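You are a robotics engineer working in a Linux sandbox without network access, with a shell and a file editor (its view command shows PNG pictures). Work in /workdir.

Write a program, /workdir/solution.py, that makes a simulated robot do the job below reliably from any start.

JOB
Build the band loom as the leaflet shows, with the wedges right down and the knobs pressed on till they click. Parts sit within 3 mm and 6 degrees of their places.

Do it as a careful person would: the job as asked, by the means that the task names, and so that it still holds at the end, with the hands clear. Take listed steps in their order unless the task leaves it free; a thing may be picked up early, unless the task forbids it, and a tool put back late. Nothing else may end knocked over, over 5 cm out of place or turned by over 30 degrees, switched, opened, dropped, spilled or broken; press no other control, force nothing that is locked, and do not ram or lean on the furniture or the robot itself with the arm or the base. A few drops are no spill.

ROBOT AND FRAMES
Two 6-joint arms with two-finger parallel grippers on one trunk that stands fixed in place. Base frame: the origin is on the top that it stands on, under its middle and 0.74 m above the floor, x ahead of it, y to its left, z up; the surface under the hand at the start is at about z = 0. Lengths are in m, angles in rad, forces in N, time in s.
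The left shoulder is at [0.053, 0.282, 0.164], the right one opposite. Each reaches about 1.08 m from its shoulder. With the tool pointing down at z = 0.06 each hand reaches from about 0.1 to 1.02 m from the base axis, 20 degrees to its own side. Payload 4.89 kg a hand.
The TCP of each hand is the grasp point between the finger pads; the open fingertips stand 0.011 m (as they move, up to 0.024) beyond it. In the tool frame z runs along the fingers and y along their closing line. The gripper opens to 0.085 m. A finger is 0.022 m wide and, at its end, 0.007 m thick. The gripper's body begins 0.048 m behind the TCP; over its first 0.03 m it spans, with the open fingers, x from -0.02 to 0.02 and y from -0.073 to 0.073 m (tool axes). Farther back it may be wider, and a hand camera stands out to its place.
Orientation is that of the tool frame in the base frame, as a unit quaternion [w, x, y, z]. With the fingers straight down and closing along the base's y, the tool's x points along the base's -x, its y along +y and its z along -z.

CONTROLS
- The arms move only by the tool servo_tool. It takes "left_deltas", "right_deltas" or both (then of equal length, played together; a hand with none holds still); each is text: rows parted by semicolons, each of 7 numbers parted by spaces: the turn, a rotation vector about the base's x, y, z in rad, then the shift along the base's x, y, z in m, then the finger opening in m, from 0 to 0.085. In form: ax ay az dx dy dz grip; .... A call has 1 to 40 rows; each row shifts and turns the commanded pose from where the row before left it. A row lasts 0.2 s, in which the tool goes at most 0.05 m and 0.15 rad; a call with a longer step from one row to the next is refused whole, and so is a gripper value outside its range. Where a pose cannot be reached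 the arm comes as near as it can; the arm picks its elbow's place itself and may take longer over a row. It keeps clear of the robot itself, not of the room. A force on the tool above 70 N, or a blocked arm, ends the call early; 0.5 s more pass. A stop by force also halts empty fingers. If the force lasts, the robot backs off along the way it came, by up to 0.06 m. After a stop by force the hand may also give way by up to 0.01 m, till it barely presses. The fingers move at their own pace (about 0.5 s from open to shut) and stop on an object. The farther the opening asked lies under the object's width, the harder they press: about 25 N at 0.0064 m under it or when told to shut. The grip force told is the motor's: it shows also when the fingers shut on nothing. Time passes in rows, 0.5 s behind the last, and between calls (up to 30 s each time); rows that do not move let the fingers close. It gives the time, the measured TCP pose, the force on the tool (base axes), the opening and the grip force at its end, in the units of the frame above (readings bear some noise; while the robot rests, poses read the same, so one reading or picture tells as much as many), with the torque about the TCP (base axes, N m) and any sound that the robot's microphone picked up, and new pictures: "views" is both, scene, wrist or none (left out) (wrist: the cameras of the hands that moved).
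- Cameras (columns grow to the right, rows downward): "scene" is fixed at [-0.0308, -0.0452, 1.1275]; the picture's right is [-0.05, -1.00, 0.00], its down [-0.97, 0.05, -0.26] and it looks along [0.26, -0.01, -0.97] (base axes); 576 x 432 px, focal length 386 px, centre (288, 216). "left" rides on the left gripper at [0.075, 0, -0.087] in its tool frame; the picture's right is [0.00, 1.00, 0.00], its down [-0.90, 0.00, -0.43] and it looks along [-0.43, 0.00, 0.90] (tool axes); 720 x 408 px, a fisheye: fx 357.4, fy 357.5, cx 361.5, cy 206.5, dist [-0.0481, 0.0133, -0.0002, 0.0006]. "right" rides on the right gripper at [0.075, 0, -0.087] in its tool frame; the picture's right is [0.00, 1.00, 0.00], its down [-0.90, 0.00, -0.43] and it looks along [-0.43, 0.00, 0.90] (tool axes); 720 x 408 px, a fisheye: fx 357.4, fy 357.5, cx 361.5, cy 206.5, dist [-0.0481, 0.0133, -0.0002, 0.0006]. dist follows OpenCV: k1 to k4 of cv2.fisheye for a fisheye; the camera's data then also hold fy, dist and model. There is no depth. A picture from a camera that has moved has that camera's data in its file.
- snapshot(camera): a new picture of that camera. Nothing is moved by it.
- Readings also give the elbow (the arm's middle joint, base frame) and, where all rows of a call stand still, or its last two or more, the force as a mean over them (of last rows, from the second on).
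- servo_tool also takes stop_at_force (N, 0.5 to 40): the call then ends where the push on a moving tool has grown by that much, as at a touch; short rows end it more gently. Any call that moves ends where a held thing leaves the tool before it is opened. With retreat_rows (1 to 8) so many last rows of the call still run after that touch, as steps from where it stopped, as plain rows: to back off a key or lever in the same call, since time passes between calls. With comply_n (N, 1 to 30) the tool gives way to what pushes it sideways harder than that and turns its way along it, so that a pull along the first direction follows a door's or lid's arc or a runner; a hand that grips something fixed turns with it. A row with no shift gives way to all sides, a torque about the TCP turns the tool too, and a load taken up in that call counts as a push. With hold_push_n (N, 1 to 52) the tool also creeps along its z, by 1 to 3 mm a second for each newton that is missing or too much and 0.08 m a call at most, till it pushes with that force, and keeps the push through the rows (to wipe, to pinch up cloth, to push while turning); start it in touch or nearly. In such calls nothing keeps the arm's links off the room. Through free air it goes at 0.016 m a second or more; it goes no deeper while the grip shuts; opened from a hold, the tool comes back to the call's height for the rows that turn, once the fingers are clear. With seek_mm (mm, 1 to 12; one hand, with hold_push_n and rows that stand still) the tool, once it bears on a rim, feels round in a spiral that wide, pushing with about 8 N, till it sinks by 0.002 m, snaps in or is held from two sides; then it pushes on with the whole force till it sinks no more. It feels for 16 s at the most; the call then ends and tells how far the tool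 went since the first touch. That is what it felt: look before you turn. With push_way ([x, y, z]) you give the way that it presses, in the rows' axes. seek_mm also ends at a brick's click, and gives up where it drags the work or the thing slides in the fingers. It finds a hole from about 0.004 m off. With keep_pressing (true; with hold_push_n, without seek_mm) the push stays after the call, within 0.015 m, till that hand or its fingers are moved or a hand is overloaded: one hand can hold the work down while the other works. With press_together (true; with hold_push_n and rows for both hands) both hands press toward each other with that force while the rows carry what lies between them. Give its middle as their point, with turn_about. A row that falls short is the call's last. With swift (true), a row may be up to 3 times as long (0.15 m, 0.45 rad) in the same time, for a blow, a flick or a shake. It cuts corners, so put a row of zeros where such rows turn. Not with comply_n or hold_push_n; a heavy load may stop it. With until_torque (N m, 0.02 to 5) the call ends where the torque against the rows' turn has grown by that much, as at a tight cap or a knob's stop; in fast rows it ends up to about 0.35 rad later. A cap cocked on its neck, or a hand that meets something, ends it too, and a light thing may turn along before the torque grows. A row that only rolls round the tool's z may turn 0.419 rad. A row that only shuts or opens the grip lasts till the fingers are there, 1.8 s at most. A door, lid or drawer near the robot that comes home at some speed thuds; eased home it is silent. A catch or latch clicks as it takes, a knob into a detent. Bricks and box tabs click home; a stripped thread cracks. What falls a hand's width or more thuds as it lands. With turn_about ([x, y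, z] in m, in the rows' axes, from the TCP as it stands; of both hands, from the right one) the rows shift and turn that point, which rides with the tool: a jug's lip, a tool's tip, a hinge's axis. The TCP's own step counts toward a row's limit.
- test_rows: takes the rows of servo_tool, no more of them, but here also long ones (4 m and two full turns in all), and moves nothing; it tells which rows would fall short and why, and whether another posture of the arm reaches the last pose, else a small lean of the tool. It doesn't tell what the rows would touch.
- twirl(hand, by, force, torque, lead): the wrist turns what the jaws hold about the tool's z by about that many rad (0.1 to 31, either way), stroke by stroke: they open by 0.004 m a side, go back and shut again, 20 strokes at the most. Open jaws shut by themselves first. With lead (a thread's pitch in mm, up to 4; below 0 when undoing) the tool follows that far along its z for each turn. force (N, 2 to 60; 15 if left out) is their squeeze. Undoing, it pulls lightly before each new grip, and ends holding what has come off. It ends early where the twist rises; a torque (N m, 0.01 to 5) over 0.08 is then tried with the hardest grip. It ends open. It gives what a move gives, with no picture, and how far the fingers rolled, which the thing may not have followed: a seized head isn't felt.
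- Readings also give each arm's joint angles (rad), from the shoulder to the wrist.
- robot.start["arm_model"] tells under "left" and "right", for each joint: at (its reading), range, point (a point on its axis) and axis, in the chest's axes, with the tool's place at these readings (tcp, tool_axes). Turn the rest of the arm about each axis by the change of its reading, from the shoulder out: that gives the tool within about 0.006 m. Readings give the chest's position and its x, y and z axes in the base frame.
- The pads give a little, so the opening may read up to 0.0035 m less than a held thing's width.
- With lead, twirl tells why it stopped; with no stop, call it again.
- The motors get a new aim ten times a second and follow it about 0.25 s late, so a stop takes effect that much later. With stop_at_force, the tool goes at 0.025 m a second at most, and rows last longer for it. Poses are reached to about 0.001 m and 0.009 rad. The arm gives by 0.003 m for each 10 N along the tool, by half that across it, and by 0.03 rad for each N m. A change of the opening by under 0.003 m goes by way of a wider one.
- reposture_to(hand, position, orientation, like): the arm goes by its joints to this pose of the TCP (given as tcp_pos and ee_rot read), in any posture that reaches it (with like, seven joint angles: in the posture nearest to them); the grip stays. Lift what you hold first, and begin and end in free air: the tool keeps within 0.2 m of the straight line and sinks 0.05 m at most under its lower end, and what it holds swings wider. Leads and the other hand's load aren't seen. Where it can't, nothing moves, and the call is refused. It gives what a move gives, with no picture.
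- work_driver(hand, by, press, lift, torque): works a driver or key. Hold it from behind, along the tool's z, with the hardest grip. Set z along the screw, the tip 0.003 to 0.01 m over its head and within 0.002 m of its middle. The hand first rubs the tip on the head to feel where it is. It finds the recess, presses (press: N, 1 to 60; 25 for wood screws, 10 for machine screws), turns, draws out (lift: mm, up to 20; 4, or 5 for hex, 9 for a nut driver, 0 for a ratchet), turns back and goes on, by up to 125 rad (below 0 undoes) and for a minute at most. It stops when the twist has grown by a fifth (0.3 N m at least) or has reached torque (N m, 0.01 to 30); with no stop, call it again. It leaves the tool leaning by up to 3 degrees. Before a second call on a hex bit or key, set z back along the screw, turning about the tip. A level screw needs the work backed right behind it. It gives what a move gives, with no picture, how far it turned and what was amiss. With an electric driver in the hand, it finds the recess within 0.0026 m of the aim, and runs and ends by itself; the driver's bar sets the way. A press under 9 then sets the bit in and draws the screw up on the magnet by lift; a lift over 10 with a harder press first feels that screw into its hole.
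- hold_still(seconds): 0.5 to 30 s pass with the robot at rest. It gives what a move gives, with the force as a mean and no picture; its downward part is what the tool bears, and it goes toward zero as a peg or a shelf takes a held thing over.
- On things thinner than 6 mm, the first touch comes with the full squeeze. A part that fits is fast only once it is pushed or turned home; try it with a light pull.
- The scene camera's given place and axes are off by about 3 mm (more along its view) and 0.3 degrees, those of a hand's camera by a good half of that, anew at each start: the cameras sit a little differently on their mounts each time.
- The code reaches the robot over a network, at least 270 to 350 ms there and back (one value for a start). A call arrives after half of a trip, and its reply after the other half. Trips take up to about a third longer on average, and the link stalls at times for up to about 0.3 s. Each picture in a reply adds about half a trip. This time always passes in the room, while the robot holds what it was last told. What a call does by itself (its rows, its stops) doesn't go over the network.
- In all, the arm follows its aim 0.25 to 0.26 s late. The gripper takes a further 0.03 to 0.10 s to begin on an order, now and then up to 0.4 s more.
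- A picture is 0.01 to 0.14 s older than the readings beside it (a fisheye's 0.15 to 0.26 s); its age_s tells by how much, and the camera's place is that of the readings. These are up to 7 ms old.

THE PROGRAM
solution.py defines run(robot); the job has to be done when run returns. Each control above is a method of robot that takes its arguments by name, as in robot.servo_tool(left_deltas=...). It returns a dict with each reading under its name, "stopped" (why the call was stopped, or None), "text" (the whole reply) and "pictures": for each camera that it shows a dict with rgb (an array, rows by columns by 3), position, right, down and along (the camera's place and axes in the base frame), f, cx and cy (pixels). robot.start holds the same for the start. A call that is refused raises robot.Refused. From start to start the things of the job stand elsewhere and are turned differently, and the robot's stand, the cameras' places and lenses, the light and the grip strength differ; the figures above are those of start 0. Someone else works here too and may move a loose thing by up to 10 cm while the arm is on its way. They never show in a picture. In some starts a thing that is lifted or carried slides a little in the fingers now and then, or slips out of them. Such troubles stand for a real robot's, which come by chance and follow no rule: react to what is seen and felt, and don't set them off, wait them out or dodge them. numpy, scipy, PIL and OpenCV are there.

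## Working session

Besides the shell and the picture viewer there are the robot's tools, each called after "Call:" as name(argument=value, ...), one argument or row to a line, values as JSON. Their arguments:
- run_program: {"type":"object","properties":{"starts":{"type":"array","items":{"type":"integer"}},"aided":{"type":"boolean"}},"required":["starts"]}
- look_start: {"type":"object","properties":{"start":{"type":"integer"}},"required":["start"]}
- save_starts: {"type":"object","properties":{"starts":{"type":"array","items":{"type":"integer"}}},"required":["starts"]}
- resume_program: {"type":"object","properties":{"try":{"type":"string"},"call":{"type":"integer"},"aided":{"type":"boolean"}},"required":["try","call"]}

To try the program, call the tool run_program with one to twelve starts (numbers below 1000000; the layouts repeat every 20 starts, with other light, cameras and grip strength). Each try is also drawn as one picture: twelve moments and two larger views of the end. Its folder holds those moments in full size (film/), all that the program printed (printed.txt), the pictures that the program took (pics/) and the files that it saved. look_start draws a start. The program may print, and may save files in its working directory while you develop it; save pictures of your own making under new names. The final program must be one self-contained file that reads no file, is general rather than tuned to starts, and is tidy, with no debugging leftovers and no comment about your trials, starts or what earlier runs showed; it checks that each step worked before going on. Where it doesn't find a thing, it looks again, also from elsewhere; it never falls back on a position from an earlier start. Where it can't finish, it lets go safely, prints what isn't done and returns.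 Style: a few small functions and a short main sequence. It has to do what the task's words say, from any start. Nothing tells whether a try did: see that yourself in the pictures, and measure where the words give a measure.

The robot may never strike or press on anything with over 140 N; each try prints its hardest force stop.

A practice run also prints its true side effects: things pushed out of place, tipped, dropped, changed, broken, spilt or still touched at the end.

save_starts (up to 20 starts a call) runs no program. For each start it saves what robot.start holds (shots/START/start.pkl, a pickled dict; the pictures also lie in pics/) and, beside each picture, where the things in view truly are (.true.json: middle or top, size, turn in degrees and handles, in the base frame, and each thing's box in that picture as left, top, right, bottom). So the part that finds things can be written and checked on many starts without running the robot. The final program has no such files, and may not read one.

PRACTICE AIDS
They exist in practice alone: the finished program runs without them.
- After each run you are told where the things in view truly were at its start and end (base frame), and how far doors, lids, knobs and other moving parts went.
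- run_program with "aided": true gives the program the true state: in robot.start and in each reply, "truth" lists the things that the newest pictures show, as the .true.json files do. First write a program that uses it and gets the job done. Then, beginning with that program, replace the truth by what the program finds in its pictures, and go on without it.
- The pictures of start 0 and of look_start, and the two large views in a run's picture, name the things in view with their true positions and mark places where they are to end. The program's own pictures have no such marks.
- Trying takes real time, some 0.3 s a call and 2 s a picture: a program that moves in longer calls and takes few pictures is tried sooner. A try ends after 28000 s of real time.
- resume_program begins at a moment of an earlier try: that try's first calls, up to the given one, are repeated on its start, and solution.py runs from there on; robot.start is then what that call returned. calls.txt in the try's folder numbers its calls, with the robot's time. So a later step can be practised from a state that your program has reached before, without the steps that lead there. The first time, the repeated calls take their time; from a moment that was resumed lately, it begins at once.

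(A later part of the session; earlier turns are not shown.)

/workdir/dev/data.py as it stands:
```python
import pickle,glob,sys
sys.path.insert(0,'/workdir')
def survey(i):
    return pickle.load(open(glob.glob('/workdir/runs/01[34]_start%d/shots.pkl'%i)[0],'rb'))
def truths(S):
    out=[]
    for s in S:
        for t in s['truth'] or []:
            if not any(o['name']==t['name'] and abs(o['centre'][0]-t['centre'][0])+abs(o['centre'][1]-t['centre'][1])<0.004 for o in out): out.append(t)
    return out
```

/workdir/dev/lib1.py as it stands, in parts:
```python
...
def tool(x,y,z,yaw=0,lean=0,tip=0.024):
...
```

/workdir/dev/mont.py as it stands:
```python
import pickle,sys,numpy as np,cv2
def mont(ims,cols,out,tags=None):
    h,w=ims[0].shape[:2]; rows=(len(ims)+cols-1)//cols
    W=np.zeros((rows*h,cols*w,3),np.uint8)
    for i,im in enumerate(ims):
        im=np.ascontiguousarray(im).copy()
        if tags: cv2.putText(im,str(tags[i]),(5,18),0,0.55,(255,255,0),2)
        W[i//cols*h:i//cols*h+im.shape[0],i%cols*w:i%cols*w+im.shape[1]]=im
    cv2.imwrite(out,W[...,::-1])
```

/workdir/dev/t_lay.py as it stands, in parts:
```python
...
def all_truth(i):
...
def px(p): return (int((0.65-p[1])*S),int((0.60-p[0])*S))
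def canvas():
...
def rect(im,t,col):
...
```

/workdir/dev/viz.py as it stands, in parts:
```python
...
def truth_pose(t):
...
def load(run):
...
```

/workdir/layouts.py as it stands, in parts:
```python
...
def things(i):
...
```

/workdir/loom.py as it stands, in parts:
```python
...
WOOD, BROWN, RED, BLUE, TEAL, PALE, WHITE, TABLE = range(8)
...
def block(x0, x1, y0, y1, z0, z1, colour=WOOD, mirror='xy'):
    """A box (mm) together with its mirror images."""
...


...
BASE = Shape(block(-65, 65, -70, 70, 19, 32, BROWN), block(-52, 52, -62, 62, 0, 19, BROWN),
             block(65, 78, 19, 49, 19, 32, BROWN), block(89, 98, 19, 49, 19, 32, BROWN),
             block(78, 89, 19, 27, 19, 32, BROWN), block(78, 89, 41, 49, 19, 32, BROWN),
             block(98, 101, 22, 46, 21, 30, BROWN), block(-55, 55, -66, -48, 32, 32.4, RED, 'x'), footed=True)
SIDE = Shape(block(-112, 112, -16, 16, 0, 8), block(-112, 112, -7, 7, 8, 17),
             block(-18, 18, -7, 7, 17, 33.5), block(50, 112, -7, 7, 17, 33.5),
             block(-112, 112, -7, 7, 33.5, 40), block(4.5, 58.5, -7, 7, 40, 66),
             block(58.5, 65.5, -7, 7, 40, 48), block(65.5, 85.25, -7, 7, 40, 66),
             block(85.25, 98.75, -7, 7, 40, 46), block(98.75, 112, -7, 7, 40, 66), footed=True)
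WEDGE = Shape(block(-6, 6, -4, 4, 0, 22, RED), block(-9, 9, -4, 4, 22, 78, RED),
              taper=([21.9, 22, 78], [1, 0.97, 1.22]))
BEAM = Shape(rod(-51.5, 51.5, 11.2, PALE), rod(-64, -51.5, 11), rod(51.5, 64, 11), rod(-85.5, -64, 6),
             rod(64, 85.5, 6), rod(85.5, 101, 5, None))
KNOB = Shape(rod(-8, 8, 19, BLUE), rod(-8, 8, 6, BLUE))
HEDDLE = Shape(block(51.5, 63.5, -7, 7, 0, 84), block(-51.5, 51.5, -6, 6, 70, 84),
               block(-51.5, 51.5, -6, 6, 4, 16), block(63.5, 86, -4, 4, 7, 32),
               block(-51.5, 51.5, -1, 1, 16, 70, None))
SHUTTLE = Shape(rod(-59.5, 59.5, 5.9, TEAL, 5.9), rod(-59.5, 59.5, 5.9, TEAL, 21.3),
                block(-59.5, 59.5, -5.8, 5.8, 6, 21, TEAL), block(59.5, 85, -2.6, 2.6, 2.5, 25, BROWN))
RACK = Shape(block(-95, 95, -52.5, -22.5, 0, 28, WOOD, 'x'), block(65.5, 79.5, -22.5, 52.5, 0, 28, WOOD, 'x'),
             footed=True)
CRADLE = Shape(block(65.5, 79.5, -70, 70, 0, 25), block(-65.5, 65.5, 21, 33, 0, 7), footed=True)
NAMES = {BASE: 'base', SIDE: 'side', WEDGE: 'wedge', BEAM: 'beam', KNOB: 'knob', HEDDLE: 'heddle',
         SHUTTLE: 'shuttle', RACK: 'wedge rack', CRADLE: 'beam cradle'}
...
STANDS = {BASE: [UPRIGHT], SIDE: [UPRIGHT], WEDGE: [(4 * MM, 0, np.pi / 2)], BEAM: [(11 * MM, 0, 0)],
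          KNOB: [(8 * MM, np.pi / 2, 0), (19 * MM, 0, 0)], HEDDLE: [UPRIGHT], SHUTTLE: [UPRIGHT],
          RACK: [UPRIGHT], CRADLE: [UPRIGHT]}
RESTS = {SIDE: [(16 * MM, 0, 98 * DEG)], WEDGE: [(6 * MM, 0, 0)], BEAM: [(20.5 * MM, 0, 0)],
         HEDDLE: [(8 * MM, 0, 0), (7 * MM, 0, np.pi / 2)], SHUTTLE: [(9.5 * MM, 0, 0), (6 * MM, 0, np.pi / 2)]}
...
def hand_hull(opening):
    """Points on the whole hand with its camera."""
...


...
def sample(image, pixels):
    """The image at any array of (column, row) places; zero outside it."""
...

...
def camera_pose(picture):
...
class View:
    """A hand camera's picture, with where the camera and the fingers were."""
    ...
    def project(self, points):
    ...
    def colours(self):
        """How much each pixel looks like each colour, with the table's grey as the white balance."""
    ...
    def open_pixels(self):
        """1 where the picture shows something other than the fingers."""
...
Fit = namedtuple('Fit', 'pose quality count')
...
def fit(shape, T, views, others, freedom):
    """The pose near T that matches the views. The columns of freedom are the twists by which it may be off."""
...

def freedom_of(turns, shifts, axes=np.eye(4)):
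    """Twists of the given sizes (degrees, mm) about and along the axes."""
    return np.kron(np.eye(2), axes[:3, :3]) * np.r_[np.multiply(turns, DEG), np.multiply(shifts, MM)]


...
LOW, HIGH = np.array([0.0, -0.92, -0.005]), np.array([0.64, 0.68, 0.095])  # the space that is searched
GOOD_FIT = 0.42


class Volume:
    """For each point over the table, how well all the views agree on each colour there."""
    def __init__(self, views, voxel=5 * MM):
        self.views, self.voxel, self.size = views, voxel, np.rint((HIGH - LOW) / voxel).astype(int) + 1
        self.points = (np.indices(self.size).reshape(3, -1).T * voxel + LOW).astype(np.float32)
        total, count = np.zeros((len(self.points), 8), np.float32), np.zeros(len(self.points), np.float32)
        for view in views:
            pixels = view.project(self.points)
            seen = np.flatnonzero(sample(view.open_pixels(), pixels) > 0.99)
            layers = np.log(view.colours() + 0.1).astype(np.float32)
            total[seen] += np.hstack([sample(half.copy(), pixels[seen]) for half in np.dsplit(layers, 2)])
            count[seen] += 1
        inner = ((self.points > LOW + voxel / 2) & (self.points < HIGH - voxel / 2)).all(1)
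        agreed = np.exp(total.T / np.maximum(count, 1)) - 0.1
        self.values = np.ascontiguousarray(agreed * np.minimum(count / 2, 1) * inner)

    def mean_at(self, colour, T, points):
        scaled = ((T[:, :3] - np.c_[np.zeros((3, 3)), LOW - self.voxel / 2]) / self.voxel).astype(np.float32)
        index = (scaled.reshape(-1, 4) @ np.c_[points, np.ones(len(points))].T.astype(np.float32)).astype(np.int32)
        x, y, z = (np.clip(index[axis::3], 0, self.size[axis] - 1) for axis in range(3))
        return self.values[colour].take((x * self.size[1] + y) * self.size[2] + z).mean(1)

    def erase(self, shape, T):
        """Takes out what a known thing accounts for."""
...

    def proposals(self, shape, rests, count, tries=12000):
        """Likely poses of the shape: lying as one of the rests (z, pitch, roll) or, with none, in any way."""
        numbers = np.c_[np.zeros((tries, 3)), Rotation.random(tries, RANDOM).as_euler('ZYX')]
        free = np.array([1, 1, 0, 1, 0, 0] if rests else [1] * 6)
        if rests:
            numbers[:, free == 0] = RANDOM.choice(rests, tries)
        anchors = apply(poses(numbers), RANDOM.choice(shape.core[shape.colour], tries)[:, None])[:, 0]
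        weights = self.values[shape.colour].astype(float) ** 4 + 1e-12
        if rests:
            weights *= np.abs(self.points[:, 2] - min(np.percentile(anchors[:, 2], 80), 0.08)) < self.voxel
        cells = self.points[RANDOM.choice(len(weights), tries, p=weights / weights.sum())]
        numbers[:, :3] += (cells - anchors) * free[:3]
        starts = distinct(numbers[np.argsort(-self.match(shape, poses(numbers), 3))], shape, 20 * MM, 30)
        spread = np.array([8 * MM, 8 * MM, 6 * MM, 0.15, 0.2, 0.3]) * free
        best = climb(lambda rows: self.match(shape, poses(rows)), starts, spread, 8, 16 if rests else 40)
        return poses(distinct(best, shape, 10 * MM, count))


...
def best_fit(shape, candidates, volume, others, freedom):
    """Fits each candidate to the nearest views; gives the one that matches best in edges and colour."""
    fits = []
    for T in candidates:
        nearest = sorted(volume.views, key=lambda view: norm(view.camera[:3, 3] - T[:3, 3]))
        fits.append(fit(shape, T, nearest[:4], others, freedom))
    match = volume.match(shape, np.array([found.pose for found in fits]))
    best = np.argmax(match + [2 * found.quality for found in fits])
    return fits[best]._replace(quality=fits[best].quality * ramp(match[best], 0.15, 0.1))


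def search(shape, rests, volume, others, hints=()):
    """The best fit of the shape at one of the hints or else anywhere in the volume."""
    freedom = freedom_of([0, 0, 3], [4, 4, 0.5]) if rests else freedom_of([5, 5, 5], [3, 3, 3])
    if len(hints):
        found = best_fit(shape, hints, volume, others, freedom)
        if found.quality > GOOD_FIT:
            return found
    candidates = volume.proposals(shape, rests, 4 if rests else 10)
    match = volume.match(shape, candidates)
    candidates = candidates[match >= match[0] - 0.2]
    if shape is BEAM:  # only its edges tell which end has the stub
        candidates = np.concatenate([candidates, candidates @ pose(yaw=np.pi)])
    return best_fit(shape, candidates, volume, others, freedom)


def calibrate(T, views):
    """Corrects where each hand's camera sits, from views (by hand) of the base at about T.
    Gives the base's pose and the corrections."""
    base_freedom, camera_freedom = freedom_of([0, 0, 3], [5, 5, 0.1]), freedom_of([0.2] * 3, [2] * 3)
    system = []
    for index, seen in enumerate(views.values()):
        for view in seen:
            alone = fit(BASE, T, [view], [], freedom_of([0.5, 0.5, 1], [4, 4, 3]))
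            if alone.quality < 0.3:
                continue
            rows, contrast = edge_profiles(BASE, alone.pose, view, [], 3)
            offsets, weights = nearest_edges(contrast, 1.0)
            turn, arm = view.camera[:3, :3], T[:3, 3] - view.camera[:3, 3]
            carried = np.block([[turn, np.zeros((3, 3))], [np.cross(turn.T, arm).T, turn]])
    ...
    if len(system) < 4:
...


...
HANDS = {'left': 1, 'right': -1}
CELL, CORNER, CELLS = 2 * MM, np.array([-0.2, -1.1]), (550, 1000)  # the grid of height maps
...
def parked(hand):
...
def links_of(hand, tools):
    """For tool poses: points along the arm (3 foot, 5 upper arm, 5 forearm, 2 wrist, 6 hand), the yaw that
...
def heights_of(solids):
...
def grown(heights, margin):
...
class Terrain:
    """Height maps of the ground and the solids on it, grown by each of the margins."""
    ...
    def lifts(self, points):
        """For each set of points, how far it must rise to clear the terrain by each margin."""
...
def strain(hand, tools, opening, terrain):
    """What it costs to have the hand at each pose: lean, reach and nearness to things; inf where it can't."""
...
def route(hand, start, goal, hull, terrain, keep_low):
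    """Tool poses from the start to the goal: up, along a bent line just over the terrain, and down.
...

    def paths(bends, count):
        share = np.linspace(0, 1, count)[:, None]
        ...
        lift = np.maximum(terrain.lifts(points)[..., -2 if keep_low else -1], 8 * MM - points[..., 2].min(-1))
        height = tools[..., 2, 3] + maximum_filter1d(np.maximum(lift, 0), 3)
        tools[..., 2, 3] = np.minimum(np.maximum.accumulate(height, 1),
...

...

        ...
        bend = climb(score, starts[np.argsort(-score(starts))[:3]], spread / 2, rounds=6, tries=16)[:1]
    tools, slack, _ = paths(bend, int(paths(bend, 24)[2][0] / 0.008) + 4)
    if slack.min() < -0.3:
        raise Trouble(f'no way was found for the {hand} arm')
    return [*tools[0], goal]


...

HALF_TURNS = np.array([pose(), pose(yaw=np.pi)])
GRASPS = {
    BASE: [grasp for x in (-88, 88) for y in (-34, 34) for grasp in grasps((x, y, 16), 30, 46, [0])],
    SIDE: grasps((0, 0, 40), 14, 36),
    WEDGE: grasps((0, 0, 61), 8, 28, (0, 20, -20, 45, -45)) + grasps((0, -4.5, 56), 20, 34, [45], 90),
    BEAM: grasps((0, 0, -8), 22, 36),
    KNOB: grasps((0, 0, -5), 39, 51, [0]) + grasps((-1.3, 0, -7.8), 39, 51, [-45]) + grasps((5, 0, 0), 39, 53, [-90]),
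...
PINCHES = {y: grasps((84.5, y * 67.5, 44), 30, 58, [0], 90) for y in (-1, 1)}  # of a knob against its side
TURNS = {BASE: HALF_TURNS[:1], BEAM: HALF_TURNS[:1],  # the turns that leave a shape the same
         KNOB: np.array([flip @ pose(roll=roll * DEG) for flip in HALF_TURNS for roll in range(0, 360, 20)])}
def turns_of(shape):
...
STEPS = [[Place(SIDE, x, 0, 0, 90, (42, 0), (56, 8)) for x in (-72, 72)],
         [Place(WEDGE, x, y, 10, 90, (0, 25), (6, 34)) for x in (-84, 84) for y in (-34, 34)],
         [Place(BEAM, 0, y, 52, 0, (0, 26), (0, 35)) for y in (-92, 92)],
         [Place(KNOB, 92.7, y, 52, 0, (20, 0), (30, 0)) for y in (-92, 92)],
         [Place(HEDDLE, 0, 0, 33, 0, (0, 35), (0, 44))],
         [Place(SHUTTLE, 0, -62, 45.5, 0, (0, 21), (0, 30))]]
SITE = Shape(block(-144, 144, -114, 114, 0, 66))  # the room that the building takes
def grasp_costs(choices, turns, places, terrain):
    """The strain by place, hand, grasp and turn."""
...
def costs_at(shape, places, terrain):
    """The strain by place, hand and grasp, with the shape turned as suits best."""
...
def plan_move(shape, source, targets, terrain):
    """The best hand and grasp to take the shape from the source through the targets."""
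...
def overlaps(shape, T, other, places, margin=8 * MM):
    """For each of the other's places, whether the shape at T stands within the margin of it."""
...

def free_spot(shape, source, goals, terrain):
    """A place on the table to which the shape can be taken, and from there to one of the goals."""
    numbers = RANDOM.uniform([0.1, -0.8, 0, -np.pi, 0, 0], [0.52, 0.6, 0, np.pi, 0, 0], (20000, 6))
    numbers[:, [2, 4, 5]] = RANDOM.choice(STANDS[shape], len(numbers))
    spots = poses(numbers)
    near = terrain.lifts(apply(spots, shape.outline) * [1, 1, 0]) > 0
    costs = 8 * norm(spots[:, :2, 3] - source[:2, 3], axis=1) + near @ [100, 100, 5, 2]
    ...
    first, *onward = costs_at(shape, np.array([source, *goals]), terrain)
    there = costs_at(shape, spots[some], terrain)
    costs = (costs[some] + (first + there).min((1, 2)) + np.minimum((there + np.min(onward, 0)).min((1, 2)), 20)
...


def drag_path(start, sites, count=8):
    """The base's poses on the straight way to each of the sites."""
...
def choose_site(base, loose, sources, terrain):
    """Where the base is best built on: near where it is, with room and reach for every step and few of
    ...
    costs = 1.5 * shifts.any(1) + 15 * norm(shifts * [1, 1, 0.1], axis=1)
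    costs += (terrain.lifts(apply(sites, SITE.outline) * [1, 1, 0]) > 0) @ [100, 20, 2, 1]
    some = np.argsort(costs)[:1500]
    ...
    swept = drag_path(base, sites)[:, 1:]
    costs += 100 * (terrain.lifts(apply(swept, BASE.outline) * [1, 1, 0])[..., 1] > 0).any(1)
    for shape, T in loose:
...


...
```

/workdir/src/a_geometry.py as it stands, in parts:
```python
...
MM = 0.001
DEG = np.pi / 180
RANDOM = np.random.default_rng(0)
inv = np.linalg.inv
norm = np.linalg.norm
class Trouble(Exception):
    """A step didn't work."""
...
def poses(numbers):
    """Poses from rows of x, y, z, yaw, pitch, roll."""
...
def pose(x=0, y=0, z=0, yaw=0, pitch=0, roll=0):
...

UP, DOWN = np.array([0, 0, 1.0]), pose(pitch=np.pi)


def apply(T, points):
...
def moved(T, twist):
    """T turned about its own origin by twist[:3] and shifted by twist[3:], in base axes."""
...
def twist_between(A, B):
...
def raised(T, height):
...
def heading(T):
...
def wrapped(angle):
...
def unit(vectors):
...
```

```bash
cd /workdir; cat > src/h_arm.py <<'E'
# ---------------------------------------------------------------- moving an arm

STILL = [np.zeros(6)]


class Arm:
    """One arm with its readings, its camera and the thing that it holds."""

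    def __init__(self, robot, hand):
        self.robot, self.hand = robot, hand
        self.correction, self.opening = np.eye(4), 0.085
        self.held = self.grasp = self.offset = None
        self.read(robot.start)
        self.mount = inv(self.tool) @ camera_pose(robot.start['pictures'][hand])

    def read(self, reply):
        self.tool = pose(*reply[self.hand + '_tcp_pos'])
        self.tool[:3, :3] = Rotation.from_quat(np.roll(reply[self.hand + '_ee_rot'], -1)).as_matrix()
        self.width = reply[self.hand + '_width']

    def send(self, twists, **options):
        """Plays the rows, and checks that what was held is still in the hand."""
        rows = '; '.join(' '.join(f'{number:.6f}' for number in [*twist, self.opening]) for twist in twists)
        reply = self.robot.servo_tool(**{self.hand + '_deltas': rows}, **options)
        self.read(reply)
        if self.held:
            self.held.pose = self.tool @ self.offset
            if self.width < self.grasp.width - 5 * MM:
                thing, self.held = self.held, None
                raise Trouble(f'the {NAMES[thing.shape]} slipped out of the hand')
        return reply

    def twists(self, path, step):
        """Rows along the path, of at most the step in length."""
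        rows = []
        for a, b in zip([self.tool, *path], path):
            twist = twist_between(a, b)
            count = int(max(norm(twist[3:]) / step, norm(twist[:3]) / 0.14)) + 1
            rows += [twist / count] * count
        return rows

    def follow(self, path, step=0.04):
        rows = self.twists(path, step) + STILL * 2
        for first in range(0, len(rows), 40):
            stopped = self.send(rows[first:first + 40])['stopped']
            if stopped:
                raise Trouble(f'the {self.hand} arm was stopped: {stopped}')
        error = twist_between(self.tool, path[-1])
        if norm(error[3:]) > 8 * MM or norm(error[:3]) > 3 * DEG:
            raise Trouble(f'the {self.hand} arm fell short')

    def settle(self, goal):
        """Goes to the goal, and takes up what the arm falls short of it."""
        self.follow([goal], 0.01)
        for _ in range(3):
            error = twist_between(self.tool, goal)
            if norm(error[3:]) < 0.3 * MM and norm(error[:3]) < 0.2 * DEG:
                break
            self.send([0.8 * error] + STILL)

    def push(self, shift, step, force=5):
        """Shifts the tool till it meets the force; gives the distance that was left."""
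        goal = pose(*shift) @ self.tool
        self.send(self.twists([goal], max(step, norm(shift) / 39)), stop_at_force=force)
        return (goal[:3, 3] - self.tool[:3, 3]) @ unit(shift)

    def grip(self, opening):
        self.opening = opening
        return self.send(STILL)

    def release(self):
        """Lets go and rises clear."""
        self.held = None
        self.grip(self.grasp.opening)
        self.follow([raised(self.tool, HOVER)], 0.02)

    def view(self):
        picture = self.robot.snapshot(camera=self.hand)['pictures'][self.hand]
        return View(picture, self.tool, self.width, self.correction)


E
cat > src/i_bench.py <<'E'
# ---------------------------------------------------------------- what is known of the table, and looking at it

HOVER = 0.05
INVENTORY = [BASE, KNOB, KNOB, SHUTTLE, WEDGE, WEDGE, WEDGE, WEDGE, SIDE, SIDE, RACK, HEDDLE, BEAM, BEAM, CRADLE]
SURVEY = {'left': [(0.47, 0.42), (0.35, 0.3), (0.47, 0.16), (0.33, 0.08)],
          'right': [(0.47, -0.58), (0.35, -0.5), (0.47, -0.34), (0.33, -0.22), (0.47, -0.08)]}  # camera's x and y


class Thing:
    """A part or holder: its pose, whether that was seen, and the place that it fills."""

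    def __init__(self, shape):
        self.shape, self.pose, self.seen, self.place = shape, None, False, None


def levelled(shape, T):
    """A round part's pose with its z turned upward about its axis."""
    if shape not in (BEAM, KNOB) or abs(T[2, 0]) > 0.95:
        return T
    return T @ pose(roll=np.arctan2(-T[2, 1], T[2, 2]))


def deviation(shape, T, home):
    """How far (m, rad) the shape at T is from home, and T turned to match it."""
    turned = levelled(shape, T) @ turns_of(shape)
    twists = np.array([twist_between(home, one) for one in turned])
    best = norm(twists[:, :3], axis=1).argmin()
    distance = norm(np.diff(apply(np.array([home, turned[best]]), shape.middle[None]), axis=0))
    return distance, norm(twists[best, :3]), turned[best]


class Bench:
    """The two arms and the things on the table."""

    def __init__(self, robot):
        self.arms = {hand: Arm(robot, hand) for hand in HANDS}
        self.arm = self.arms['right']
        self.things = [Thing(shape) for shape in INVENTORY]
        self.base = self.things[0]
        self.fixed, self.clutter = np.full(CELLS, 0.27, np.float32), np.zeros(CELLS, np.float32)

    def all(self, shape):
        return [thing for thing in self.things if thing.shape is shape and thing.pose is not None]

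    def solids(self, *without):
        return [(thing.shape, thing.pose) for thing in self.things if thing.pose is not None and thing not in without]

    def terrain(self, *without, also=()):
        return Terrain(np.maximum(self.fixed, self.clutter), self.solids(*without) + list(also))

    def use(self, hand):
        """The arm of that hand, with the other one parked."""
        if self.arm.hand != hand:
            self.travel(parked(self.arm.hand))
            self.arm = self.arms[hand]
        return self.arm

    def travel(self, goal):
        arm = self.arm
        hull = hand_hull(arm.grasp.width if arm.held else arm.opening)
        if arm.held:
            hull = np.vstack([hull, apply(arm.offset, arm.held.shape.outline)])
        path = route(arm.hand, arm.tool, goal, hull, self.terrain(arm.held), bool(arm.held))
        arm.follow(path, 0.03 if arm.held else 0.045)

    def view_from(self, hand, tool):
        self.use(hand).opening = 0.085
        self.travel(tool)
        return self.arm.view()

    def survey(self, scatter=0.0):
        """Views from high above that cover the table, by hand."""
        views = {}
        for hand in sorted(HANDS, key=lambda hand: hand != self.arm.hand):
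            spots = SURVEY[hand] + RANDOM.uniform(0, scatter, (len(SURVEY[hand]), 2))
            cameras = [pose(x, y, 0.49, -np.pi / 2, 0, np.pi) for x, y in spots]
            views[hand] = [self.view_from(hand, camera @ inv(self.arms[hand].mount)) for camera in cameras]
        return views

    def viewpoints(self, hand, point, distance, count):
        """Tool poses that turn the camera on the point from different sides, and the share of sides in reach."""
        aim = apply(self.arms[hand].mount, distance * UP[None])[0]
        numbers = np.c_[np.tile(point, (200, 1)), RANDOM.uniform([-np.pi, -10 * DEG, 0], [np.pi, 20 * DEG, 0], (200, 3))]
        tools = poses(numbers) @ DOWN @ pose(*-aim)
        tools = tools[strain(hand, tools, 0.085, self.terrain()) < 2.5]
        order = np.argsort(links_of(hand, tools)[1])
        chosen = order[(np.linspace(0.1, 0.9, count) * len(order)).astype(int)] if len(order) else order
        return tools[chosen], len(order) / 200

    def look_around(self, point, distance, count):
        options = {hand: self.viewpoints(hand, point, distance, count) for hand in HANDS}
        hand = max(HANDS, key=lambda hand: options[hand][1] + 0.3 * (hand == self.arm.hand))
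        return [self.view_from(hand, tool) for tool in options[hand][0]]

    def move(self, thing, T):
        """Notes a thing's new pose; the parts on the base go along with it."""
        if thing is self.base and thing.pose is not None:
            for part in self.things:
                if part.place:
                    part.pose = T @ inv(thing.pose) @ part.pose
        thing.pose = T

    def refit(self, thing, views, turns=(0, 0, 3), shifts=(5, 5, 0.3), least=FAIR_FIT):
        """Fits the thing near where it is believed to be; tells whether it is there."""
        found = fit(thing.shape, thing.pose, views, self.solids(thing), freedom_of(turns, shifts))
        if found.quality > least:
            self.move(thing, found.pose)
        return found.quality > least

    def hints(self, shape):
        """Poses that the things found so far suggest for the shape."""
        wedges = np.array([thing.pose[:2, 3] for thing in self.all(WEDGE)])
        if shape is RACK and len(wedges) > 1:
            x, y = np.linalg.svd(wedges - wedges.mean(0))[2][0]
            return pose(*wedges.mean(0), 0, np.arctan2(y, x)) @ HALF_TURNS @ pose(y=37.5 * MM)
        if shape is HEDDLE:
            return [rack.pose @ pose(0, 32.5 * MM, 8 * MM) for rack in self.all(RACK)]
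        if shape is BEAM:
            return [beam.pose @ pose(y=y * MM) for beam in self.all(BEAM) if beam.seen for y in (-55, 55)]
        if shape is CRADLE:
            return [pose(*beam.pose[:2, 3], 0, heading(beam.pose)) for beam in self.all(BEAM)]
        return []

    def locate(self, views, things):
        """Checks the things against the views, and searches for those that aren't where they were."""
        volume = Volume(views)
        for thing in things:
            thing.seen = thing.pose is not None and self.refit(
                thing, volume.nearest(thing.pose), *LOOSENESS.get(thing.shape, LOOSE), least=GOOD_FIT)
        for thing in self.things:
            if thing.seen:
                volume.erase(thing.shape, thing.pose)
        for thing in things:
            if not thing.seen:
                others = [(other.shape, other.pose) for other in self.things if other.seen]
                found = search(thing.shape, volume, others, self.hints(thing.shape))
                thing.seen = found.quality > GOOD_FIT
                if thing.seen or thing.pose is None:
                    self.move(thing, levelled(thing.shape, found.pose))
                    volume.erase(thing.shape, thing.pose)
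        self.clutter *= grown(heights_of(self.solids()), 25 * MM) == 0
        return volume

    def look_again(self, point, radius=0.15):
        """Looks round the point from close by, and locates the things that were near it."""
        views = self.look_around(point * [1, 1, 0], 0.26, 3)
        if views:
            self.locate(views, [thing for thing in self.things if norm((thing.pose[:3, 3] - point)[:2]) < radius])

    def map_ground(self, volume):
        """Notes what else stands on the table: leaflets as slopes, anything unknown as a block."""
        to_cells = np.c_[np.eye(2) * volume.voxel, (LOW[:2] - CORNER)[::-1]] / CELL
        paper, table = (cv2.warpAffine(layer, to_cells, CELLS[::-1]) > 0.4 for layer in volume.floor())
        paper = cv2.morphologyEx(paper.astype(np.uint8), cv2.MORPH_CLOSE, np.ones((15, 15)))
        paper = cv2.morphologyEx(paper, cv2.MORPH_OPEN, np.ones((5, 80)))
        behind = np.cumsum(np.maximum.accumulate(paper, 0), 0) * CELL
        x, y = np.indices(CELLS) * CELL + CORNER[:, None, None]
        self.fixed = np.minimum(behind * np.tan(55 * DEG), 0.27).astype(np.float32)
        self.fixed[np.hypot(x, np.maximum(np.abs(y), 0)) < 0.05] = 1
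        self.fixed[np.hypot(x - 0.06, np.abs(y) - 0.42) < 0.08] = 0.1
        self.fixed[y < min(-0.62, min(T[1, 3] for _, T in self.solids()) - 0.13)] = 0.2
        unknown = ~table & (grown(self.fixed, 16 * MM) == 0) & (grown(heights_of(self.solids()), 25 * MM) == 0)
        self.clutter = 0.125 * cv2.morphologyEx(unknown.astype(np.float32), cv2.MORPH_OPEN, np.ones((4, 4)))

    def explore(self):
        """Finds everything, and sets the cameras right on the base."""
        for arm in self.arms.values():
            self.arm = arm
            arm.follow([raised(arm.tool, 0.08), raised(parked(arm.hand), 0.03), parked(arm.hand)])
        views = self.survey()
        everything = sum(views.values(), [])
        self.base.pose = search(BASE, Volume(everything, 8 * MM), []).pose
        self.fixed = np.minimum(self.fixed, np.float32(0.1))
        close = {}
        for hand in sorted(HANDS, key=lambda hand: hand != self.arm.hand):
            tools = self.viewpoints(hand, self.base.pose[:3, 3], 0.27, 3)[0]
            close[hand] = [self.view_from(hand, tool) for tool in tools]
        self.base.pose, corrections = calibrate(self.base.pose, {hand: views[hand] + close[hand] for hand in HANDS})
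        for hand, arm in self.arms.items():
            arm.correction = corrections[hand]
            for view in views[hand] + close[hand]:
                view.camera = view.camera @ arm.correction
        self.map_ground(self.locate(everything + sum(close.values(), []), self.things))
        for thing in self.things:
            if not thing.seen:
                self.look_again(thing.pose[:3, 3])


E
cat > src/j_job.py <<'E'
# ---------------------------------------------------------------- handling a part

def pick(bench, thing, hand, grasp):
    """Looks at the thing from just above, and grips it."""
    arm = bench.use(hand)
    arm.grasp, arm.opening = grasp, grasp.opening
    bench.travel(raised(thing.pose @ grasp.tool, HOVER))
    if not bench.refit(thing, [arm.view()], *LOOSENESS.get(thing.shape, LOOSE)):
        raise Trouble(f'the {NAMES[thing.shape]} is not where it was')
    arm.follow([raised(thing.pose @ grasp.tool, HOVER * 0.8)])
    if arm.push(-HOVER * 0.8 * UP, 5 * MM, 6) > 3 * MM:
        raise Trouble(f'the fingers met something on their way to the {NAMES[thing.shape]}')
    arm.grip(0)
    if abs(arm.width - grasp.width + 1 * MM) > 4 * MM:
        raise Trouble(f'the grip missed the {NAMES[thing.shape]}')
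    arm.held, arm.offset = thing, inv(grasp.tool)


def look_in_hand(bench, view):
    """Measures how the held thing sits between the fingers."""
    arm, thing = bench.arm, bench.arm.held
    freedom = freedom_of([0.5, 3, 0.5], [2.5, 0.4, 2.5], arm.tool, thing.pose[:3, 3] - arm.tool[:3, 3])
    found = fit(thing.shape, thing.pose, [view], bench.solids(thing), freedom)
    if found.quality > FAIR_FIT:
        thing.pose, arm.offset = found.pose, inv(arm.tool) @ found.pose


def set_down(bench, T):
    """Carries the held thing to T, lowers it till it touches and lets go."""
    arm = bench.arm
    bench.travel(raised(T @ inv(arm.offset), 10 * MM))
    arm.push(-11.5 * MM * UP, 2 * MM, 4)
    arm.release()


def put_aside(bench, thing, goals):
    """Moves the thing to a free spot outside the building's room, from where it can go on to one of the goals."""
    reserved = [(BASE, T) for T in drag_path(bench.base.pose, [bench.site])[0]] + [(SITE, bench.site)]
    spot = free_spot(thing.shape, thing.pose, goals, bench.terrain(thing), bench.terrain(thing, also=reserved))
    plan = plan_move(thing.shape, thing.pose, [spot], bench.terrain(thing))
    thing.pose = thing.pose @ plan.source_turn
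    pick(bench, thing, plan.hand, plan.grasp)
    set_down(bench, spot @ plan.target_turn)


def homes_of(bench, shape):
    return [bench.site @ place.home for step in STEPS for place in step if place.shape is shape]


def in_the_way(bench, shape, places):
    """The loose parts that stand where the shape would at one of the places."""
    return [thing for thing in bench.things if thing.shape not in (BASE, RACK, CRADLE) and not thing.place
            and overlaps(thing.shape, thing.pose, shape, np.array(places)).any()]


def make_room(bench):
    """Drags the base to where the loom can be built, if it isn't there, and clears its way first."""
    base, loose = bench.base, bench.all(SIDE) + bench.all(KNOB)
    if bench.site is None:
        bench.site = choose_site(base.pose, [(thing.shape, thing.pose) for thing in loose], bench.solids(),
                                 bench.terrain(base, *loose))
    distance, angle, _ = deviation(BASE, base.pose, bench.site)
    if distance < 8 * MM and angle < 4 * DEG:
        return
    path = drag_path(base.pose, [bench.site])[0]
    for thing in in_the_way(bench, BASE, path):
        bench.focus = thing
        put_aside(bench, thing, homes_of(bench, thing.shape))
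    bench.focus = base
    plan = plan_move(BASE, base.pose, path, bench.terrain(base))
    if not np.isfinite(plan.cost):
        raise Trouble('there is no way to drag the base')
    pick(bench, base, plan.hand, plan.grasp)
    bench.arm.follow(list(drag_path(base.pose, [bench.site])[0] @ plan.grasp.tool), 0.008)
    bench.arm.release()
    if not bench.refit(base, [bench.arm.view()]):
        raise Trouble('the base did not follow the hand')


# ---------------------------------------------------------------- putting a part in its place

PROBES = np.array([(0, 0), (0.9, 0), (-0.9, 0), (0, 0.9), (0, -0.9)]) * MM  # across the way in


def loom_frame(bench, place, view):
    """Where the base is according to the parts that carry the place, as the view shows them."""
    if not bench.refit(bench.base, [view], (0, 0, 2), (4, 4, 0.1)):
        raise Trouble('the loom is not where it was')
    y = place.home[1, 3]
    carriers = [] if place.shape in (SIDE, WEDGE) else bench.all(SIDE)
    for side in carriers:
        bench.refit(side, [view], (0, 0, 0.4), (1, 1, 0.1))
    if not carriers:
        return bench.base.pose
    carriers.sort(key=lambda side: side.place.home[0, 3])
    a, b = (apply(side.pose, np.array([[y, 0, 0]]))[0] for side in carriers)
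    return pose(*(a + b)[:2] / 2, 0, np.arctan2(*(b - a)[1::-1])) @ pose(y=-y)


def goes_in(arm, frame, place, turn, probe):
    """Pushes the held part in from the place's entry, off its middle by the probe; tells whether it went home."""
    way = frame[:3, :3] @ place.way
    aside = probe[0] * frame[:3, 1] + probe[1] * np.cross(way, frame[:3, 1])
    entry = pose(*aside) @ frame @ place.entry @ turn @ inv(arm.offset)
    depth = norm((place.home - place.entry)[:3, 3])
    arm.settle(raised(entry, 0.7 * MM * (place.shape is SIDE)))
    home = arm.push(way * (depth + (2 if place.shape is SIDE else 1) * MM), 2 * MM, 6) < 5 * MM
    if not home:
        arm.follow([entry], 0.01)
    return home


def insert(bench, place, turn):
    """Sets the held part in, feeling round and looking anew if it doesn't go at once."""
    arm = bench.arm
    for reach in (1, 1.6, 2.4):
        view = arm.view()
        look_in_hand(bench, view)
        frame = loom_frame(bench, place, view)
        if any(goes_in(arm, frame, place, turn, probe * reach) for probe in PROBES):
            return
        arm.follow([frame @ place.hover @ turn @ inv(arm.offset)], 0.01)
    raise Trouble(f'the {NAMES[place.shape]} does not go in')


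def sits(bench, thing, place, views, slack=1.0):
    """Whether the views show the thing in the place."""
    if not bench.refit(thing, views, (2, 2, 2), (2, 2, 2)):
        return False
    distance, angle, thing.pose = deviation(thing.shape, thing.pose, bench.base.pose @ place.home)
    return distance < 2.7 * MM * slack and angle < 5.5 * DEG * slack


def click_knob(bench, knob, place):
    """Pinches the knob against the side till it clicks."""
    pinches = PINCHES[np.sign(place.home[1, 3])]
    terrain = bench.terrain(knob, *bench.all(BEAM))
    costs = grasp_costs(pinches, TURNS[BASE], bench.base.pose[None], terrain)[0, :, :, 0]
    costs = costs + [[hand != bench.arm.hand] for hand in HANDS]
    h, g = np.unravel_index(costs.argmin(), costs.shape)
    arm = bench.use(list(HANDS)[h])
    arm.grasp, arm.opening = pinches[g], pinches[g].opening
    bench.travel(raised(bench.base.pose @ arm.grasp.tool, HOVER))
    if arm.push(-HOVER * UP, 5 * MM, 6) > 3 * MM:
        raise Trouble('the fingers met something on their way to the knob')
    replies = [arm.grip(0), arm.send(STILL * 3)]
    clicked = any('snap' in reply['text'] for reply in replies)
    arm.release()
    return clicked


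def mount(bench, places):
    """Puts one loose part in one of the free places."""
    shape, base = places[0].shape, bench.base
    options = []
    for thing in bench.all(shape):
        if not thing.place:
            terrain = bench.terrain(thing)
            for place in places:
                targets = [base.pose @ place.hover, base.pose @ place.home]
                blockers = [other for other in in_the_way(bench, shape, targets) if other is not thing] * (shape is SIDE)
                plan = plan_move(shape, thing.pose, targets, bench.terrain(thing, *blockers) if blockers else terrain)
                cost = (min(plan.cost, 50) + 10 * len(blockers) + 10 * norm((thing.pose - targets[0])[:3, 3])
                        + (plan.hand != bench.arm.hand))
                options.append((cost, thing, place, plan, blockers))
    _, thing, place, plan, blockers = min(options, key=lambda option: option[0])
    blockers += [other for other in in_the_way(bench, SITE, [base.pose]) if other.shape is KNOB is not shape]
    bench.focus = blockers[0] if blockers else thing
    if blockers or plan.cost > 12:
        return put_aside(bench, bench.focus, homes_of(bench, bench.focus.shape))
    thing.pose = thing.pose @ plan.source_turn
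    pick(bench, thing, plan.hand, plan.grasp)
    bench.source = thing.pose
    bench.travel(base.pose @ place.hover @ plan.target_turn @ inv(bench.arm.offset))
    insert(bench, place, plan.target_turn)
    bench.arm.release()
    view = bench.arm.view()
    if not (bench.refit(base, [view]) and sits(bench, thing, place, [view], 3 if shape is KNOB else 1)):
        raise Trouble(f'the {NAMES[shape]} does not sit in its place')
    if shape is KNOB and not click_knob(bench, thing, place):
        raise Trouble('the knob did not click')
    thing.place = place


def recover(bench):
    """Frees the hand and finds out where things are now."""
    arm = bench.arm
    if arm.held:
        set_down(bench, bench.source)
    elif arm.grasp:
        arm.release()
    bench.look_again(bench.focus.pose[:3, 3])
    if not bench.focus.seen:
        bench.locate(sum(bench.survey(0.03).values(), []), [thing for thing in bench.things if not thing.place])


def free_places(bench):
    """The unfilled places of the first step that has any."""
    filled = [thing.place for thing in bench.things]
    steps = [[place for place in step if place not in filled] for step in STEPS]
    return next(filter(None, steps), [])


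def run(robot):
    bench = Bench(robot)
    bench.site, bench.focus = None, bench.base
    bench.explore()
    troubles = 0
    for _ in range(40):
        places = free_places(bench)
        if not places or troubles > 5:
            break
        try:
            if len(places) == 2 and places[0].shape is SIDE:
                make_room(bench)
            bench.site = bench.base.pose
            mount(bench, places)
        except Trouble as trouble:
            print(trouble)
            troubles += 1
            recover(bench)
    bench.travel(parked(bench.arm.hand))
E
python3 - <<'E'
p='/workdir/src/d_fit.py'; s=open(p).read()
s=s[:s.index('def freedom_of')]+'''def freedom_of(turns, shifts, axes=np.eye(4), lever=np.zeros(3)):
    """Twists of the given sizes (degrees, mm) about and along the axes, for a shape at the lever from the pivot."""
    twists = np.kron(np.eye(2), axes[:3, :3])
    twists[3:, :3] = np.cross(axes[:3, :3].T, lever).T
    return twists * np.r_[np.multiply(turns, DEG), np.multiply(shifts, MM)]


'''
open(p,'w').write(s)
p='/workdir/src/e_search.py'; s=open(p).read()
s=s.replace("GOOD_FIT = 0.42\n","GOOD_FIT, FAIR_FIT = 0.42, 0.3\nLOOSE = (0.5, 0.5, 3), (5, 5, 0.5)  # degrees and mm by which a thing may be off where it was seen or put\nLOOSENESS = {WEDGE: ((2, 2, 8), (3, 3, 1))}\n")
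s=s.replace("""        for view in views:
            pixels = view.project(self.points)
            seen = np.flatnonzero(sample(view.open_pixels(), pixels) > 0.99)
            layers = np.log(view.colours() + 0.1).astype(np.float32)
            total[seen] += np.hstack([sample(half.copy(), pixels[seen]) for half in np.dsplit(layers, 2)])
            count[seen] += 1
""","""        self.bare = np.zeros(len(self.points), np.float32)
        for view in views:
            pixels = view.project(self.points)
            seen = np.flatnonzero(sample(view.open_pixels(), pixels) > 0.99)
            layers = np.log(view.colours() + 0.1).astype(np.float32)
            values = np.hstack([sample(half.copy(), pixels[seen]) for half in np.dsplit(layers, 2)])
            total[seen] += values
            count[seen] += 1
            self.bare[seen] = np.maximum(self.bare[seen], np.exp(values[:, TABLE]) - 0.1)
""")
s=s.replace("""    def mean_at(""","""    def floor(self):
        \"\"\"Maps of the table's plane: where all views show paper, and where any shows the bare table.\"\"\"
        return [values.reshape(self.size)[..., 1].astype(np.float32) for values in (self.values[WHITE], self.bare)]

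    def nearest(self, T):
        return sorted(self.views, key=lambda view: norm(view.camera[:2, 3] - T[:2, 3]))[:4]

    def mean_at(""")
s=s.replace('''    def proposals(self, shape, rests, count, tries=12000):
        """Likely poses of the shape: lying as one of the rests (z, pitch, roll) or, with none, in any way."""''','''    def proposals(self, shape, rest, count, tries=12000):
        """Likely poses of the shape: lying as the rest (z, pitch, roll) says or, with none, in any way."""''')
s=s.replace("""[1, 1, 0, 1, 0, 0] if rests else [1] * 6)
        if rests:
            numbers[:, free == 0] = RANDOM.choice(rests, tries)""","""[1, 1, 0, 1, 0, 0] if rest else [1] * 6)
        if rest:
            numbers[:, free == 0] = rest""")
s=s.replace("        if rests:\n            weights","        if rest:\n            weights").replace("16 if rests else 40","16 if rest else 40")
s=s.replace("""    fits = []
    for T in candidates:
        nearest = sorted(volume.views, key=lambda view: norm(view.camera[:3, 3] - T[:3, 3]))
        fits.append(fit(shape, T, nearest[:4], others, freedom))
""","""    fits = [fit(shape, T, volume.nearest(T), others, freedom) for T in candidates]
""")
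a=s.index('def search('); b=s.index('def calibrate')
s=s[:a]+'''def likeliest(shape, rests, count, volume):
    """The poses, lying as one of the rests, that match the colours best."""
    candidates = np.concatenate([volume.proposals(shape, rest, count) for rest in rests])
    match = volume.match(shape, candidates)
    order = np.argsort(-match)[:count]
    candidates = candidates[order[match[order] >= match.max() - 0.2]]
    if shape is BEAM:  # only its edges tell which end has the stub
        return np.concatenate(candidates[:, None] @ HALF_TURNS)
    return candidates


def search(shape, volume, others, hints=()):
    """The best fit of the shape: at one of the hints, else at rest anywhere, else lying in any way."""
    flat, found = freedom_of([0, 0, 3], [4, 4, 0.5]), Fit(None, -1, 0)
    if len(hints):
        found = best_fit(shape, hints, volume, others, flat)
    for rests, count, freedom in (STANDS[shape] + RESTS.get(shape, []), 5, flat), ([None], 8, freedom_of([5] * 3, [3] * 3)):
        if found.quality < GOOD_FIT and (rests[0] or shape not in (BASE, RACK, CRADLE)):
            other = best_fit(shape, likeliest(shape, rests, count, volume), volume, others, freedom)
            found = max(found, other, key=lambda one: one.quality)
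    return found


'''+s[b:]+'\n'
open(p,'w').write(s)
p='/workdir/src/g_plan.py'; s=open(p).read()
s=s.replace("HALF_TURNS = np.array([pose(), pose(yaw=np.pi)])\n","")
s=s.replace("def free_spot(shape, source, goals, terrain):\n    \"\"\"A place on the table to which the shape can be taken, and from there to one of the goals.\"\"\"","def free_spot(shape, source, goals, terrain, later):\n    \"\"\"A place on the table to which the shape can be taken, and from there to one of the goals in the later terrain.\"\"\"")
s=s.replace("near = terrain.lifts(apply(spots, shape.outline) * [1, 1, 0]) > 0","near = later.lifts(apply(spots, shape.outline) * [1, 1, 0]) > 0")
s=s.replace("(20000, 6)","(15000, 6)")
s=s.replace("there = costs_at(shape, spots[some], terrain)","there = costs_at(shape, spots[some], later)")
s=s.replace("apply(sites, SITE.outline)","apply(sites, SITE.outline[::2])").replace("apply(swept, BASE.outline)","apply(swept, BASE.outline[::2])")
open(p,'w').write(s)
p='/workdir/src/a_geometry.py'; s=open(p).read()
s=s.replace("UP, DOWN = np.array([0, 0, 1.0]), pose(pitch=np.pi)\n","UP, DOWN = np.array([0, 0, 1.0]), pose(pitch=np.pi)\nHALF_TURNS = np.array([pose(), pose(yaw=np.pi)])\n")
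open(p,'w').write(s)
p='/workdir/src/f_reach.py'; s=open(p).read()
s=s.replace("""    tools, slack, _ = paths(bend, int(paths(bend, 24)[2][0] / 0.008) + 4)
    if slack.min() < -0.3:
        raise Trouble(f'no way was found for the {hand} arm')
    return [*tools[0], goal]
""","""    stride = 3 if keep_low else 5
    tools, slack, _ = paths(bend, stride * int(paths(bend, 24)[2][0] / (stride * 0.007) + 1) + 1, 2 * stride + 1)
    if slack.min() < -0.3:
        raise Trouble(f'no way was found for the {hand} arm')
    return [*tools[0, ::stride], goal]
""").replace("def paths(bends, count):","def paths(bends, count, window=3):").replace("np.maximum(lift, 0), 3)","np.maximum(lift, 0), window)")
open(p,'w').write(s)
E
bash dev/build.sh; python3 -c "import loom"; wc -l loom.py
```

```text
1318 loom.py
```

```bash
cd /workdir; cat > dev/t_plan.py <<'E'
from t_lay import *
import time,traceback
class Fake:
    def __init__(s,i):
        s.start=pickle.load(open(f'/workdir/shots/{i}/start.pkl','rb')); s.T={h:parked(h) for h in HANDS}; s.calls=0; s.rows=0
        s.start.update(s.reply('left',0.085)); s.start.update(s.reply('right',0.085))
    def reply(s,h,w): return {h+'_tcp_pos':s.T[h][:3,3],h+'_ee_rot':np.roll(Rotation.from_matrix(s.T[h][:3,:3]).as_quat(),1),h+'_width':w,'stopped':None,'text':'snap'}
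    def servo_tool(s,stop_at_force=None,**k):
        (key,txt),=k.items(); h=key.split('_')[0]; R=np.array([[float(v) for v in r.split()] for r in txt.split(';')]); assert len(R)<=40
        assert norm(R[:,3:6],axis=1).max()<=0.05 and norm(R[:,:3],axis=1).max()<=0.15
        s.calls+=1; s.rows+=len(R)
        for r in R: s.T[h]=moved(s.T[h],r[:6])
        return s.reply(h,R[-1,6] or s.b.arms[h].grasp.width)
EV=[]
def explore(b):
    b.arms['left'].robot.b=b; tt=all_truth(I); P=[t for t in map(truth_pose,tt) if t]
    for th in b.things:
        k=next((k for k,(s,T) in enumerate(P) if s is th.shape),None)
        if k is not None: th.pose=P.pop(k)[1]; th.seen=True
    for th in b.things:
        if th.pose is None:
            if th.shape is RACK:
                H=b.hints(RACK); th.pose=min(H,key=lambda T:norm(T[:2,3]-b.all(HEDDLE)[0].pose[:2,3]))
            else: th.pose=pose(*b.all(BEAM)[0].pose[:2,3],0,heading(b.all(BEAM)[0].pose)); th.pose=pose(y=min(t.pose[1,3] for t in b.all(BEAM))-th.pose[1,3])@th.pose@pose(x=0.0)
    x,y=np.indices(CELLS)*CELL+CORNER[:,None,None]; b.fixed[:]=0
    for t in tt:
        if 'leaflet' in t['name']:
            a=t['yaw']*DEG+np.pi/2; u=(x-t['centre'][0])*np.cos(a)+(y-t['centre'][1])*np.sin(a)+0.0965; v=-(x-t['centre'][0])*np.sin(a)+(y-t['centre'][1])*np.cos(a)
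            b.fixed=np.maximum(b.fixed,np.clip(u*np.tan(55*DEG),0,0.27)*(abs(v)<0.22)).astype(np.float32)
        elif truth_pose(t) is None: b.clutter[np.hypot(x-t['centre'][0],y-t['centre'][1])<0.02]=0.125
    b.fixed[np.hypot(x,y)<0.05]=1; b.fixed[np.hypot(x-0.06,abs(y)-0.42)<0.08]=0.1
    b.fixed[y<min(-0.62,min(T[1,3] for _,T in b.solids())-0.13)]=0.2
    b.clutter[(y>0.68)|(y<-0.92)|(x<0)]=0.125
    global B,START; B=b; START=b.solids()
Bench.explore=explore; Bench.refit=lambda *a,**k:True; Arm.view=lambda s:None; loom.look_in_hand=lambda *a:None
Bench.look_again=lambda *a:None; Bench.final_check=lambda *a:None
def wrap(name,after):
    f=getattr(loom,name)
    def g(*a,**k):
        r=f(*a,**k); after(r,*a,**k); return r
    setattr(loom,name,g)
TR=[]
def on_route(r,hand,start,goal,hull,terrain,low):
    if low:
        P=np.array(r); z=apply(P,hull)[...,2].min(1); EV.append('^%d'%(z.max()*1000)); TR.append(P[:,:3,3])
wrap('route',on_route)
wrap('pick',lambda r,b,t,h,g:EV.append(' %s%s%s'%(h[0].upper(),NAMES[t.shape][:2],'' if b.arm.tool[2,2]<-0.99 else '/%d'%(np.arccos(-b.arm.tool[2,2])/DEG))))
wrap('put_aside',lambda r,b,t,g:(EV.append('*'),ASIDE.append((t.shape,t.pose))))
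wrap('choose_site',lambda r,base,*a:EV.append('site %d,%d,%d'%(*(r-base)[:2,3]*1000,wrapped(heading(r)-heading(base))/DEG)))
ims=[]
def shape_on(im,s,T,col):
    cv2.polylines(im,[cv2.convexHull(np.array([px(p) for p in apply(T,s.outline)]))],True,col,1)
for I in map(int,sys.argv[1:]):
    EV.clear(); TR.clear(); ASIDE=[]; F=Fake(I); t=time.time()
    try: loom.run(F)
    except Exception: traceback.print_exc()
    print(I,''.join(EV),'| %d calls %d rows %.0fs'%(F.calls,F.rows,time.time()-t),flush=True)
    im=canvas()
    for s,T in START: shape_on(im,s,T,(0,150,0))
    for t_ in all_truth(I):
        if truth_pose(t_) is None: rect(im,t_,(0,0,255))
    for s,T in ASIDE: shape_on(im,s,T,(255,0,255))
    shape_on(im,SITE,B.base.pose,(255,0,0)); cv2.circle(im,px(apply(B.base.pose,np.array([[0.12,0,0]]))[0]),3,(255,0,0),-1)
    cv2.putText(im,str(I),(2,14),0,0.5,(0,0,0)); cv2.imwrite('/tmp/plan%d.png'%I,im[...,::-1])
E
export OMP_NUM_THREADS=1; timeout 500 python3 dev/t_plan.py 0 5 2>&1 | tail -30
```

```text
0 site 0,24,9 Rba Rsi^9 Lsi^15 Lwe^74 Lwe^74 Lwe^78 Lwe^76 Rbe^83 Rbe^100 Rkn/44^33 Lkn^10* Lkn^12* Lkn^19* Lkn^15* Lkn^19* Lkn^19* Lkn^19* Lkn^19* Lkn^14* Lkn^19* Lkn^19* Lkn^19* Lkn^19* Lkn^19* Lkn^19* Lkn^19* Lkn^19* Lkn^19* Lkn^19* Lkn^19* Lkn^14* Lkn^14* Lkn^13* Lkn^19* Lkn^19* Lkn^19* Lkn^19* Lkn^19* Lkn^13* Lkn^14* Lkn^19* | 348 calls 2342 rows 144s
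5 site 84,12,9 Rba Rsi^40 Rsi^38 Lwe^74 Lwe^44 Lwe^79 Lwe^74 Lbe^80 Lbe^98 Lkn/45^32 Rkn/45^27 Lhe^102 Rsh^11* Rsh^13* Rsh^10* Rsh^10* Rsh^15* Rsh^10* Rsh^10* Rsh^13* Rsh^12* Rsh^13* Rsh^11* Rsh^14* Rsh^10* Rsh^12* Rsh^10* Rsh^19* Rsh^10* Rsh^14* Rsh^15* Rsh^13* Rsh^14* Rsh^19* Rsh^19* Rsh^19* Rsh^14* Rsh^12* Rsh^12* Rsh^19* Rsh^15* | 357 calls 2479 rows 122s
```

```bash
cd /workdir; cat > dev/t_clear.py <<'E'
from viz import *
for yaw in (0,0.5):
  B=pose(0.3,0,0,yaw); S=[(BASE,B)]
  for step in STEPS:
    for p in step:
        ter=Terrain(np.zeros(CELLS,np.float32),S); out=[]
        for g in GRASPS[p.shape]:
            T=B@p.home@turns_of(p.shape)@g.tool; T=T[(T[:,2,2]<-0.5)&(abs(T[:,2,1])<0.05)]
            if len(T):
                P=apply(T,hand_hull(g.opening)); L=ter.lifts(P); k=L[:,0].argmin(); out.append('%d/%d'%tuple(L[k,:2]*1000))
        print(NAMES[p.shape],' '.join(out)); S.append((p.shape,B@p.home))
E
python3 dev/t_clear.py | head -24
```

```text
side -9/-5 -9/-5 -5/-1 -5/-1 -5/-1 -5/-1
side -9/-5 -9/-5 -5/-1 -5/-1 -5/-1 -5/-1
wedge -5/-1 -5/-1 -1/2 -1/2 -1/2 -1/2 2/6 2/6 2/6 2/6 -8/3 -8/3
wedge -5/-1 -5/-1 -1/2 -1/2 -1/2 -1/2 2/6 2/6 2/6 2/6 -8/3 -8/3
wedge -5/-1 -5/-1 -1/2 -1/2 -1/2 -1/2 2/6 2/6 2/6 2/6 -8/3 -8/3
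wedge -5/-1 -5/-1 -1/2 -1/2 -1/2 -1/2 2/6 2/6 2/6 2/6 -8/3 -8/3
beam -13/-8 -13/-8 -9/-4 -9/-4 -9/-4 -9/-4
beam -13/-9 -13/-9 -9/-5 -9/-5 -9/-5 -9/-5
knob -25/20 -25/20 -37/-14 -37/-14
knob -25/20 -25/20 -37/-14 -37/-14
heddle -69/-65 -69/-65 -65/-61 -65/-61 -65/-61 -65/-61
shuttle 4/8 4/8 8/12 8/12 8/12 8/12
side -9/-5 -9/-5 -5/-1 -5/-1 -5/-1 -5/-1
side -9/-5 -9/-5 -5/-1 -5/-1 -5/-1 -5/-1
wedge -5/-1 -5/-1 -1/2 -1/2 -1/2 -1/2 2/6 2/6 2/6 2/6 -8/3 -8/3
wedge -5/-1 -5/-1 -1/2 -1/2 -1/2 -1/2 2/6 2/6 2/6 2/6 -8/3 -8/3
wedge -5/-1 -5/-1 -1/2 -1/2 -1/2 -1/2 2/6 2/6 2/6 2/6 -8/3 -8/3
wedge -5/-1 -5/-1 -1/2 -1/2 -1/2 -1/2 2/6 2/6 2/6 2/6 -8/3 -8/3
beam -12/-8 -12/-8 -8/-4 -8/-4 -8/-4 -8/-4
beam -13/-9 -13/-9 -9/-5 -9/-5 -9/-5 -9/-5
knob -25/20 -25/20 -37/-22 -37/-22
knob -25/20 -25/20 -37/-22 -37/-22
heddle -69/-65 -69/-65 -65/-61 -65/-61 -65/-61 -65/-61
shuttle 4/8 4/8 8/12 8/12 8/12 8/12
```

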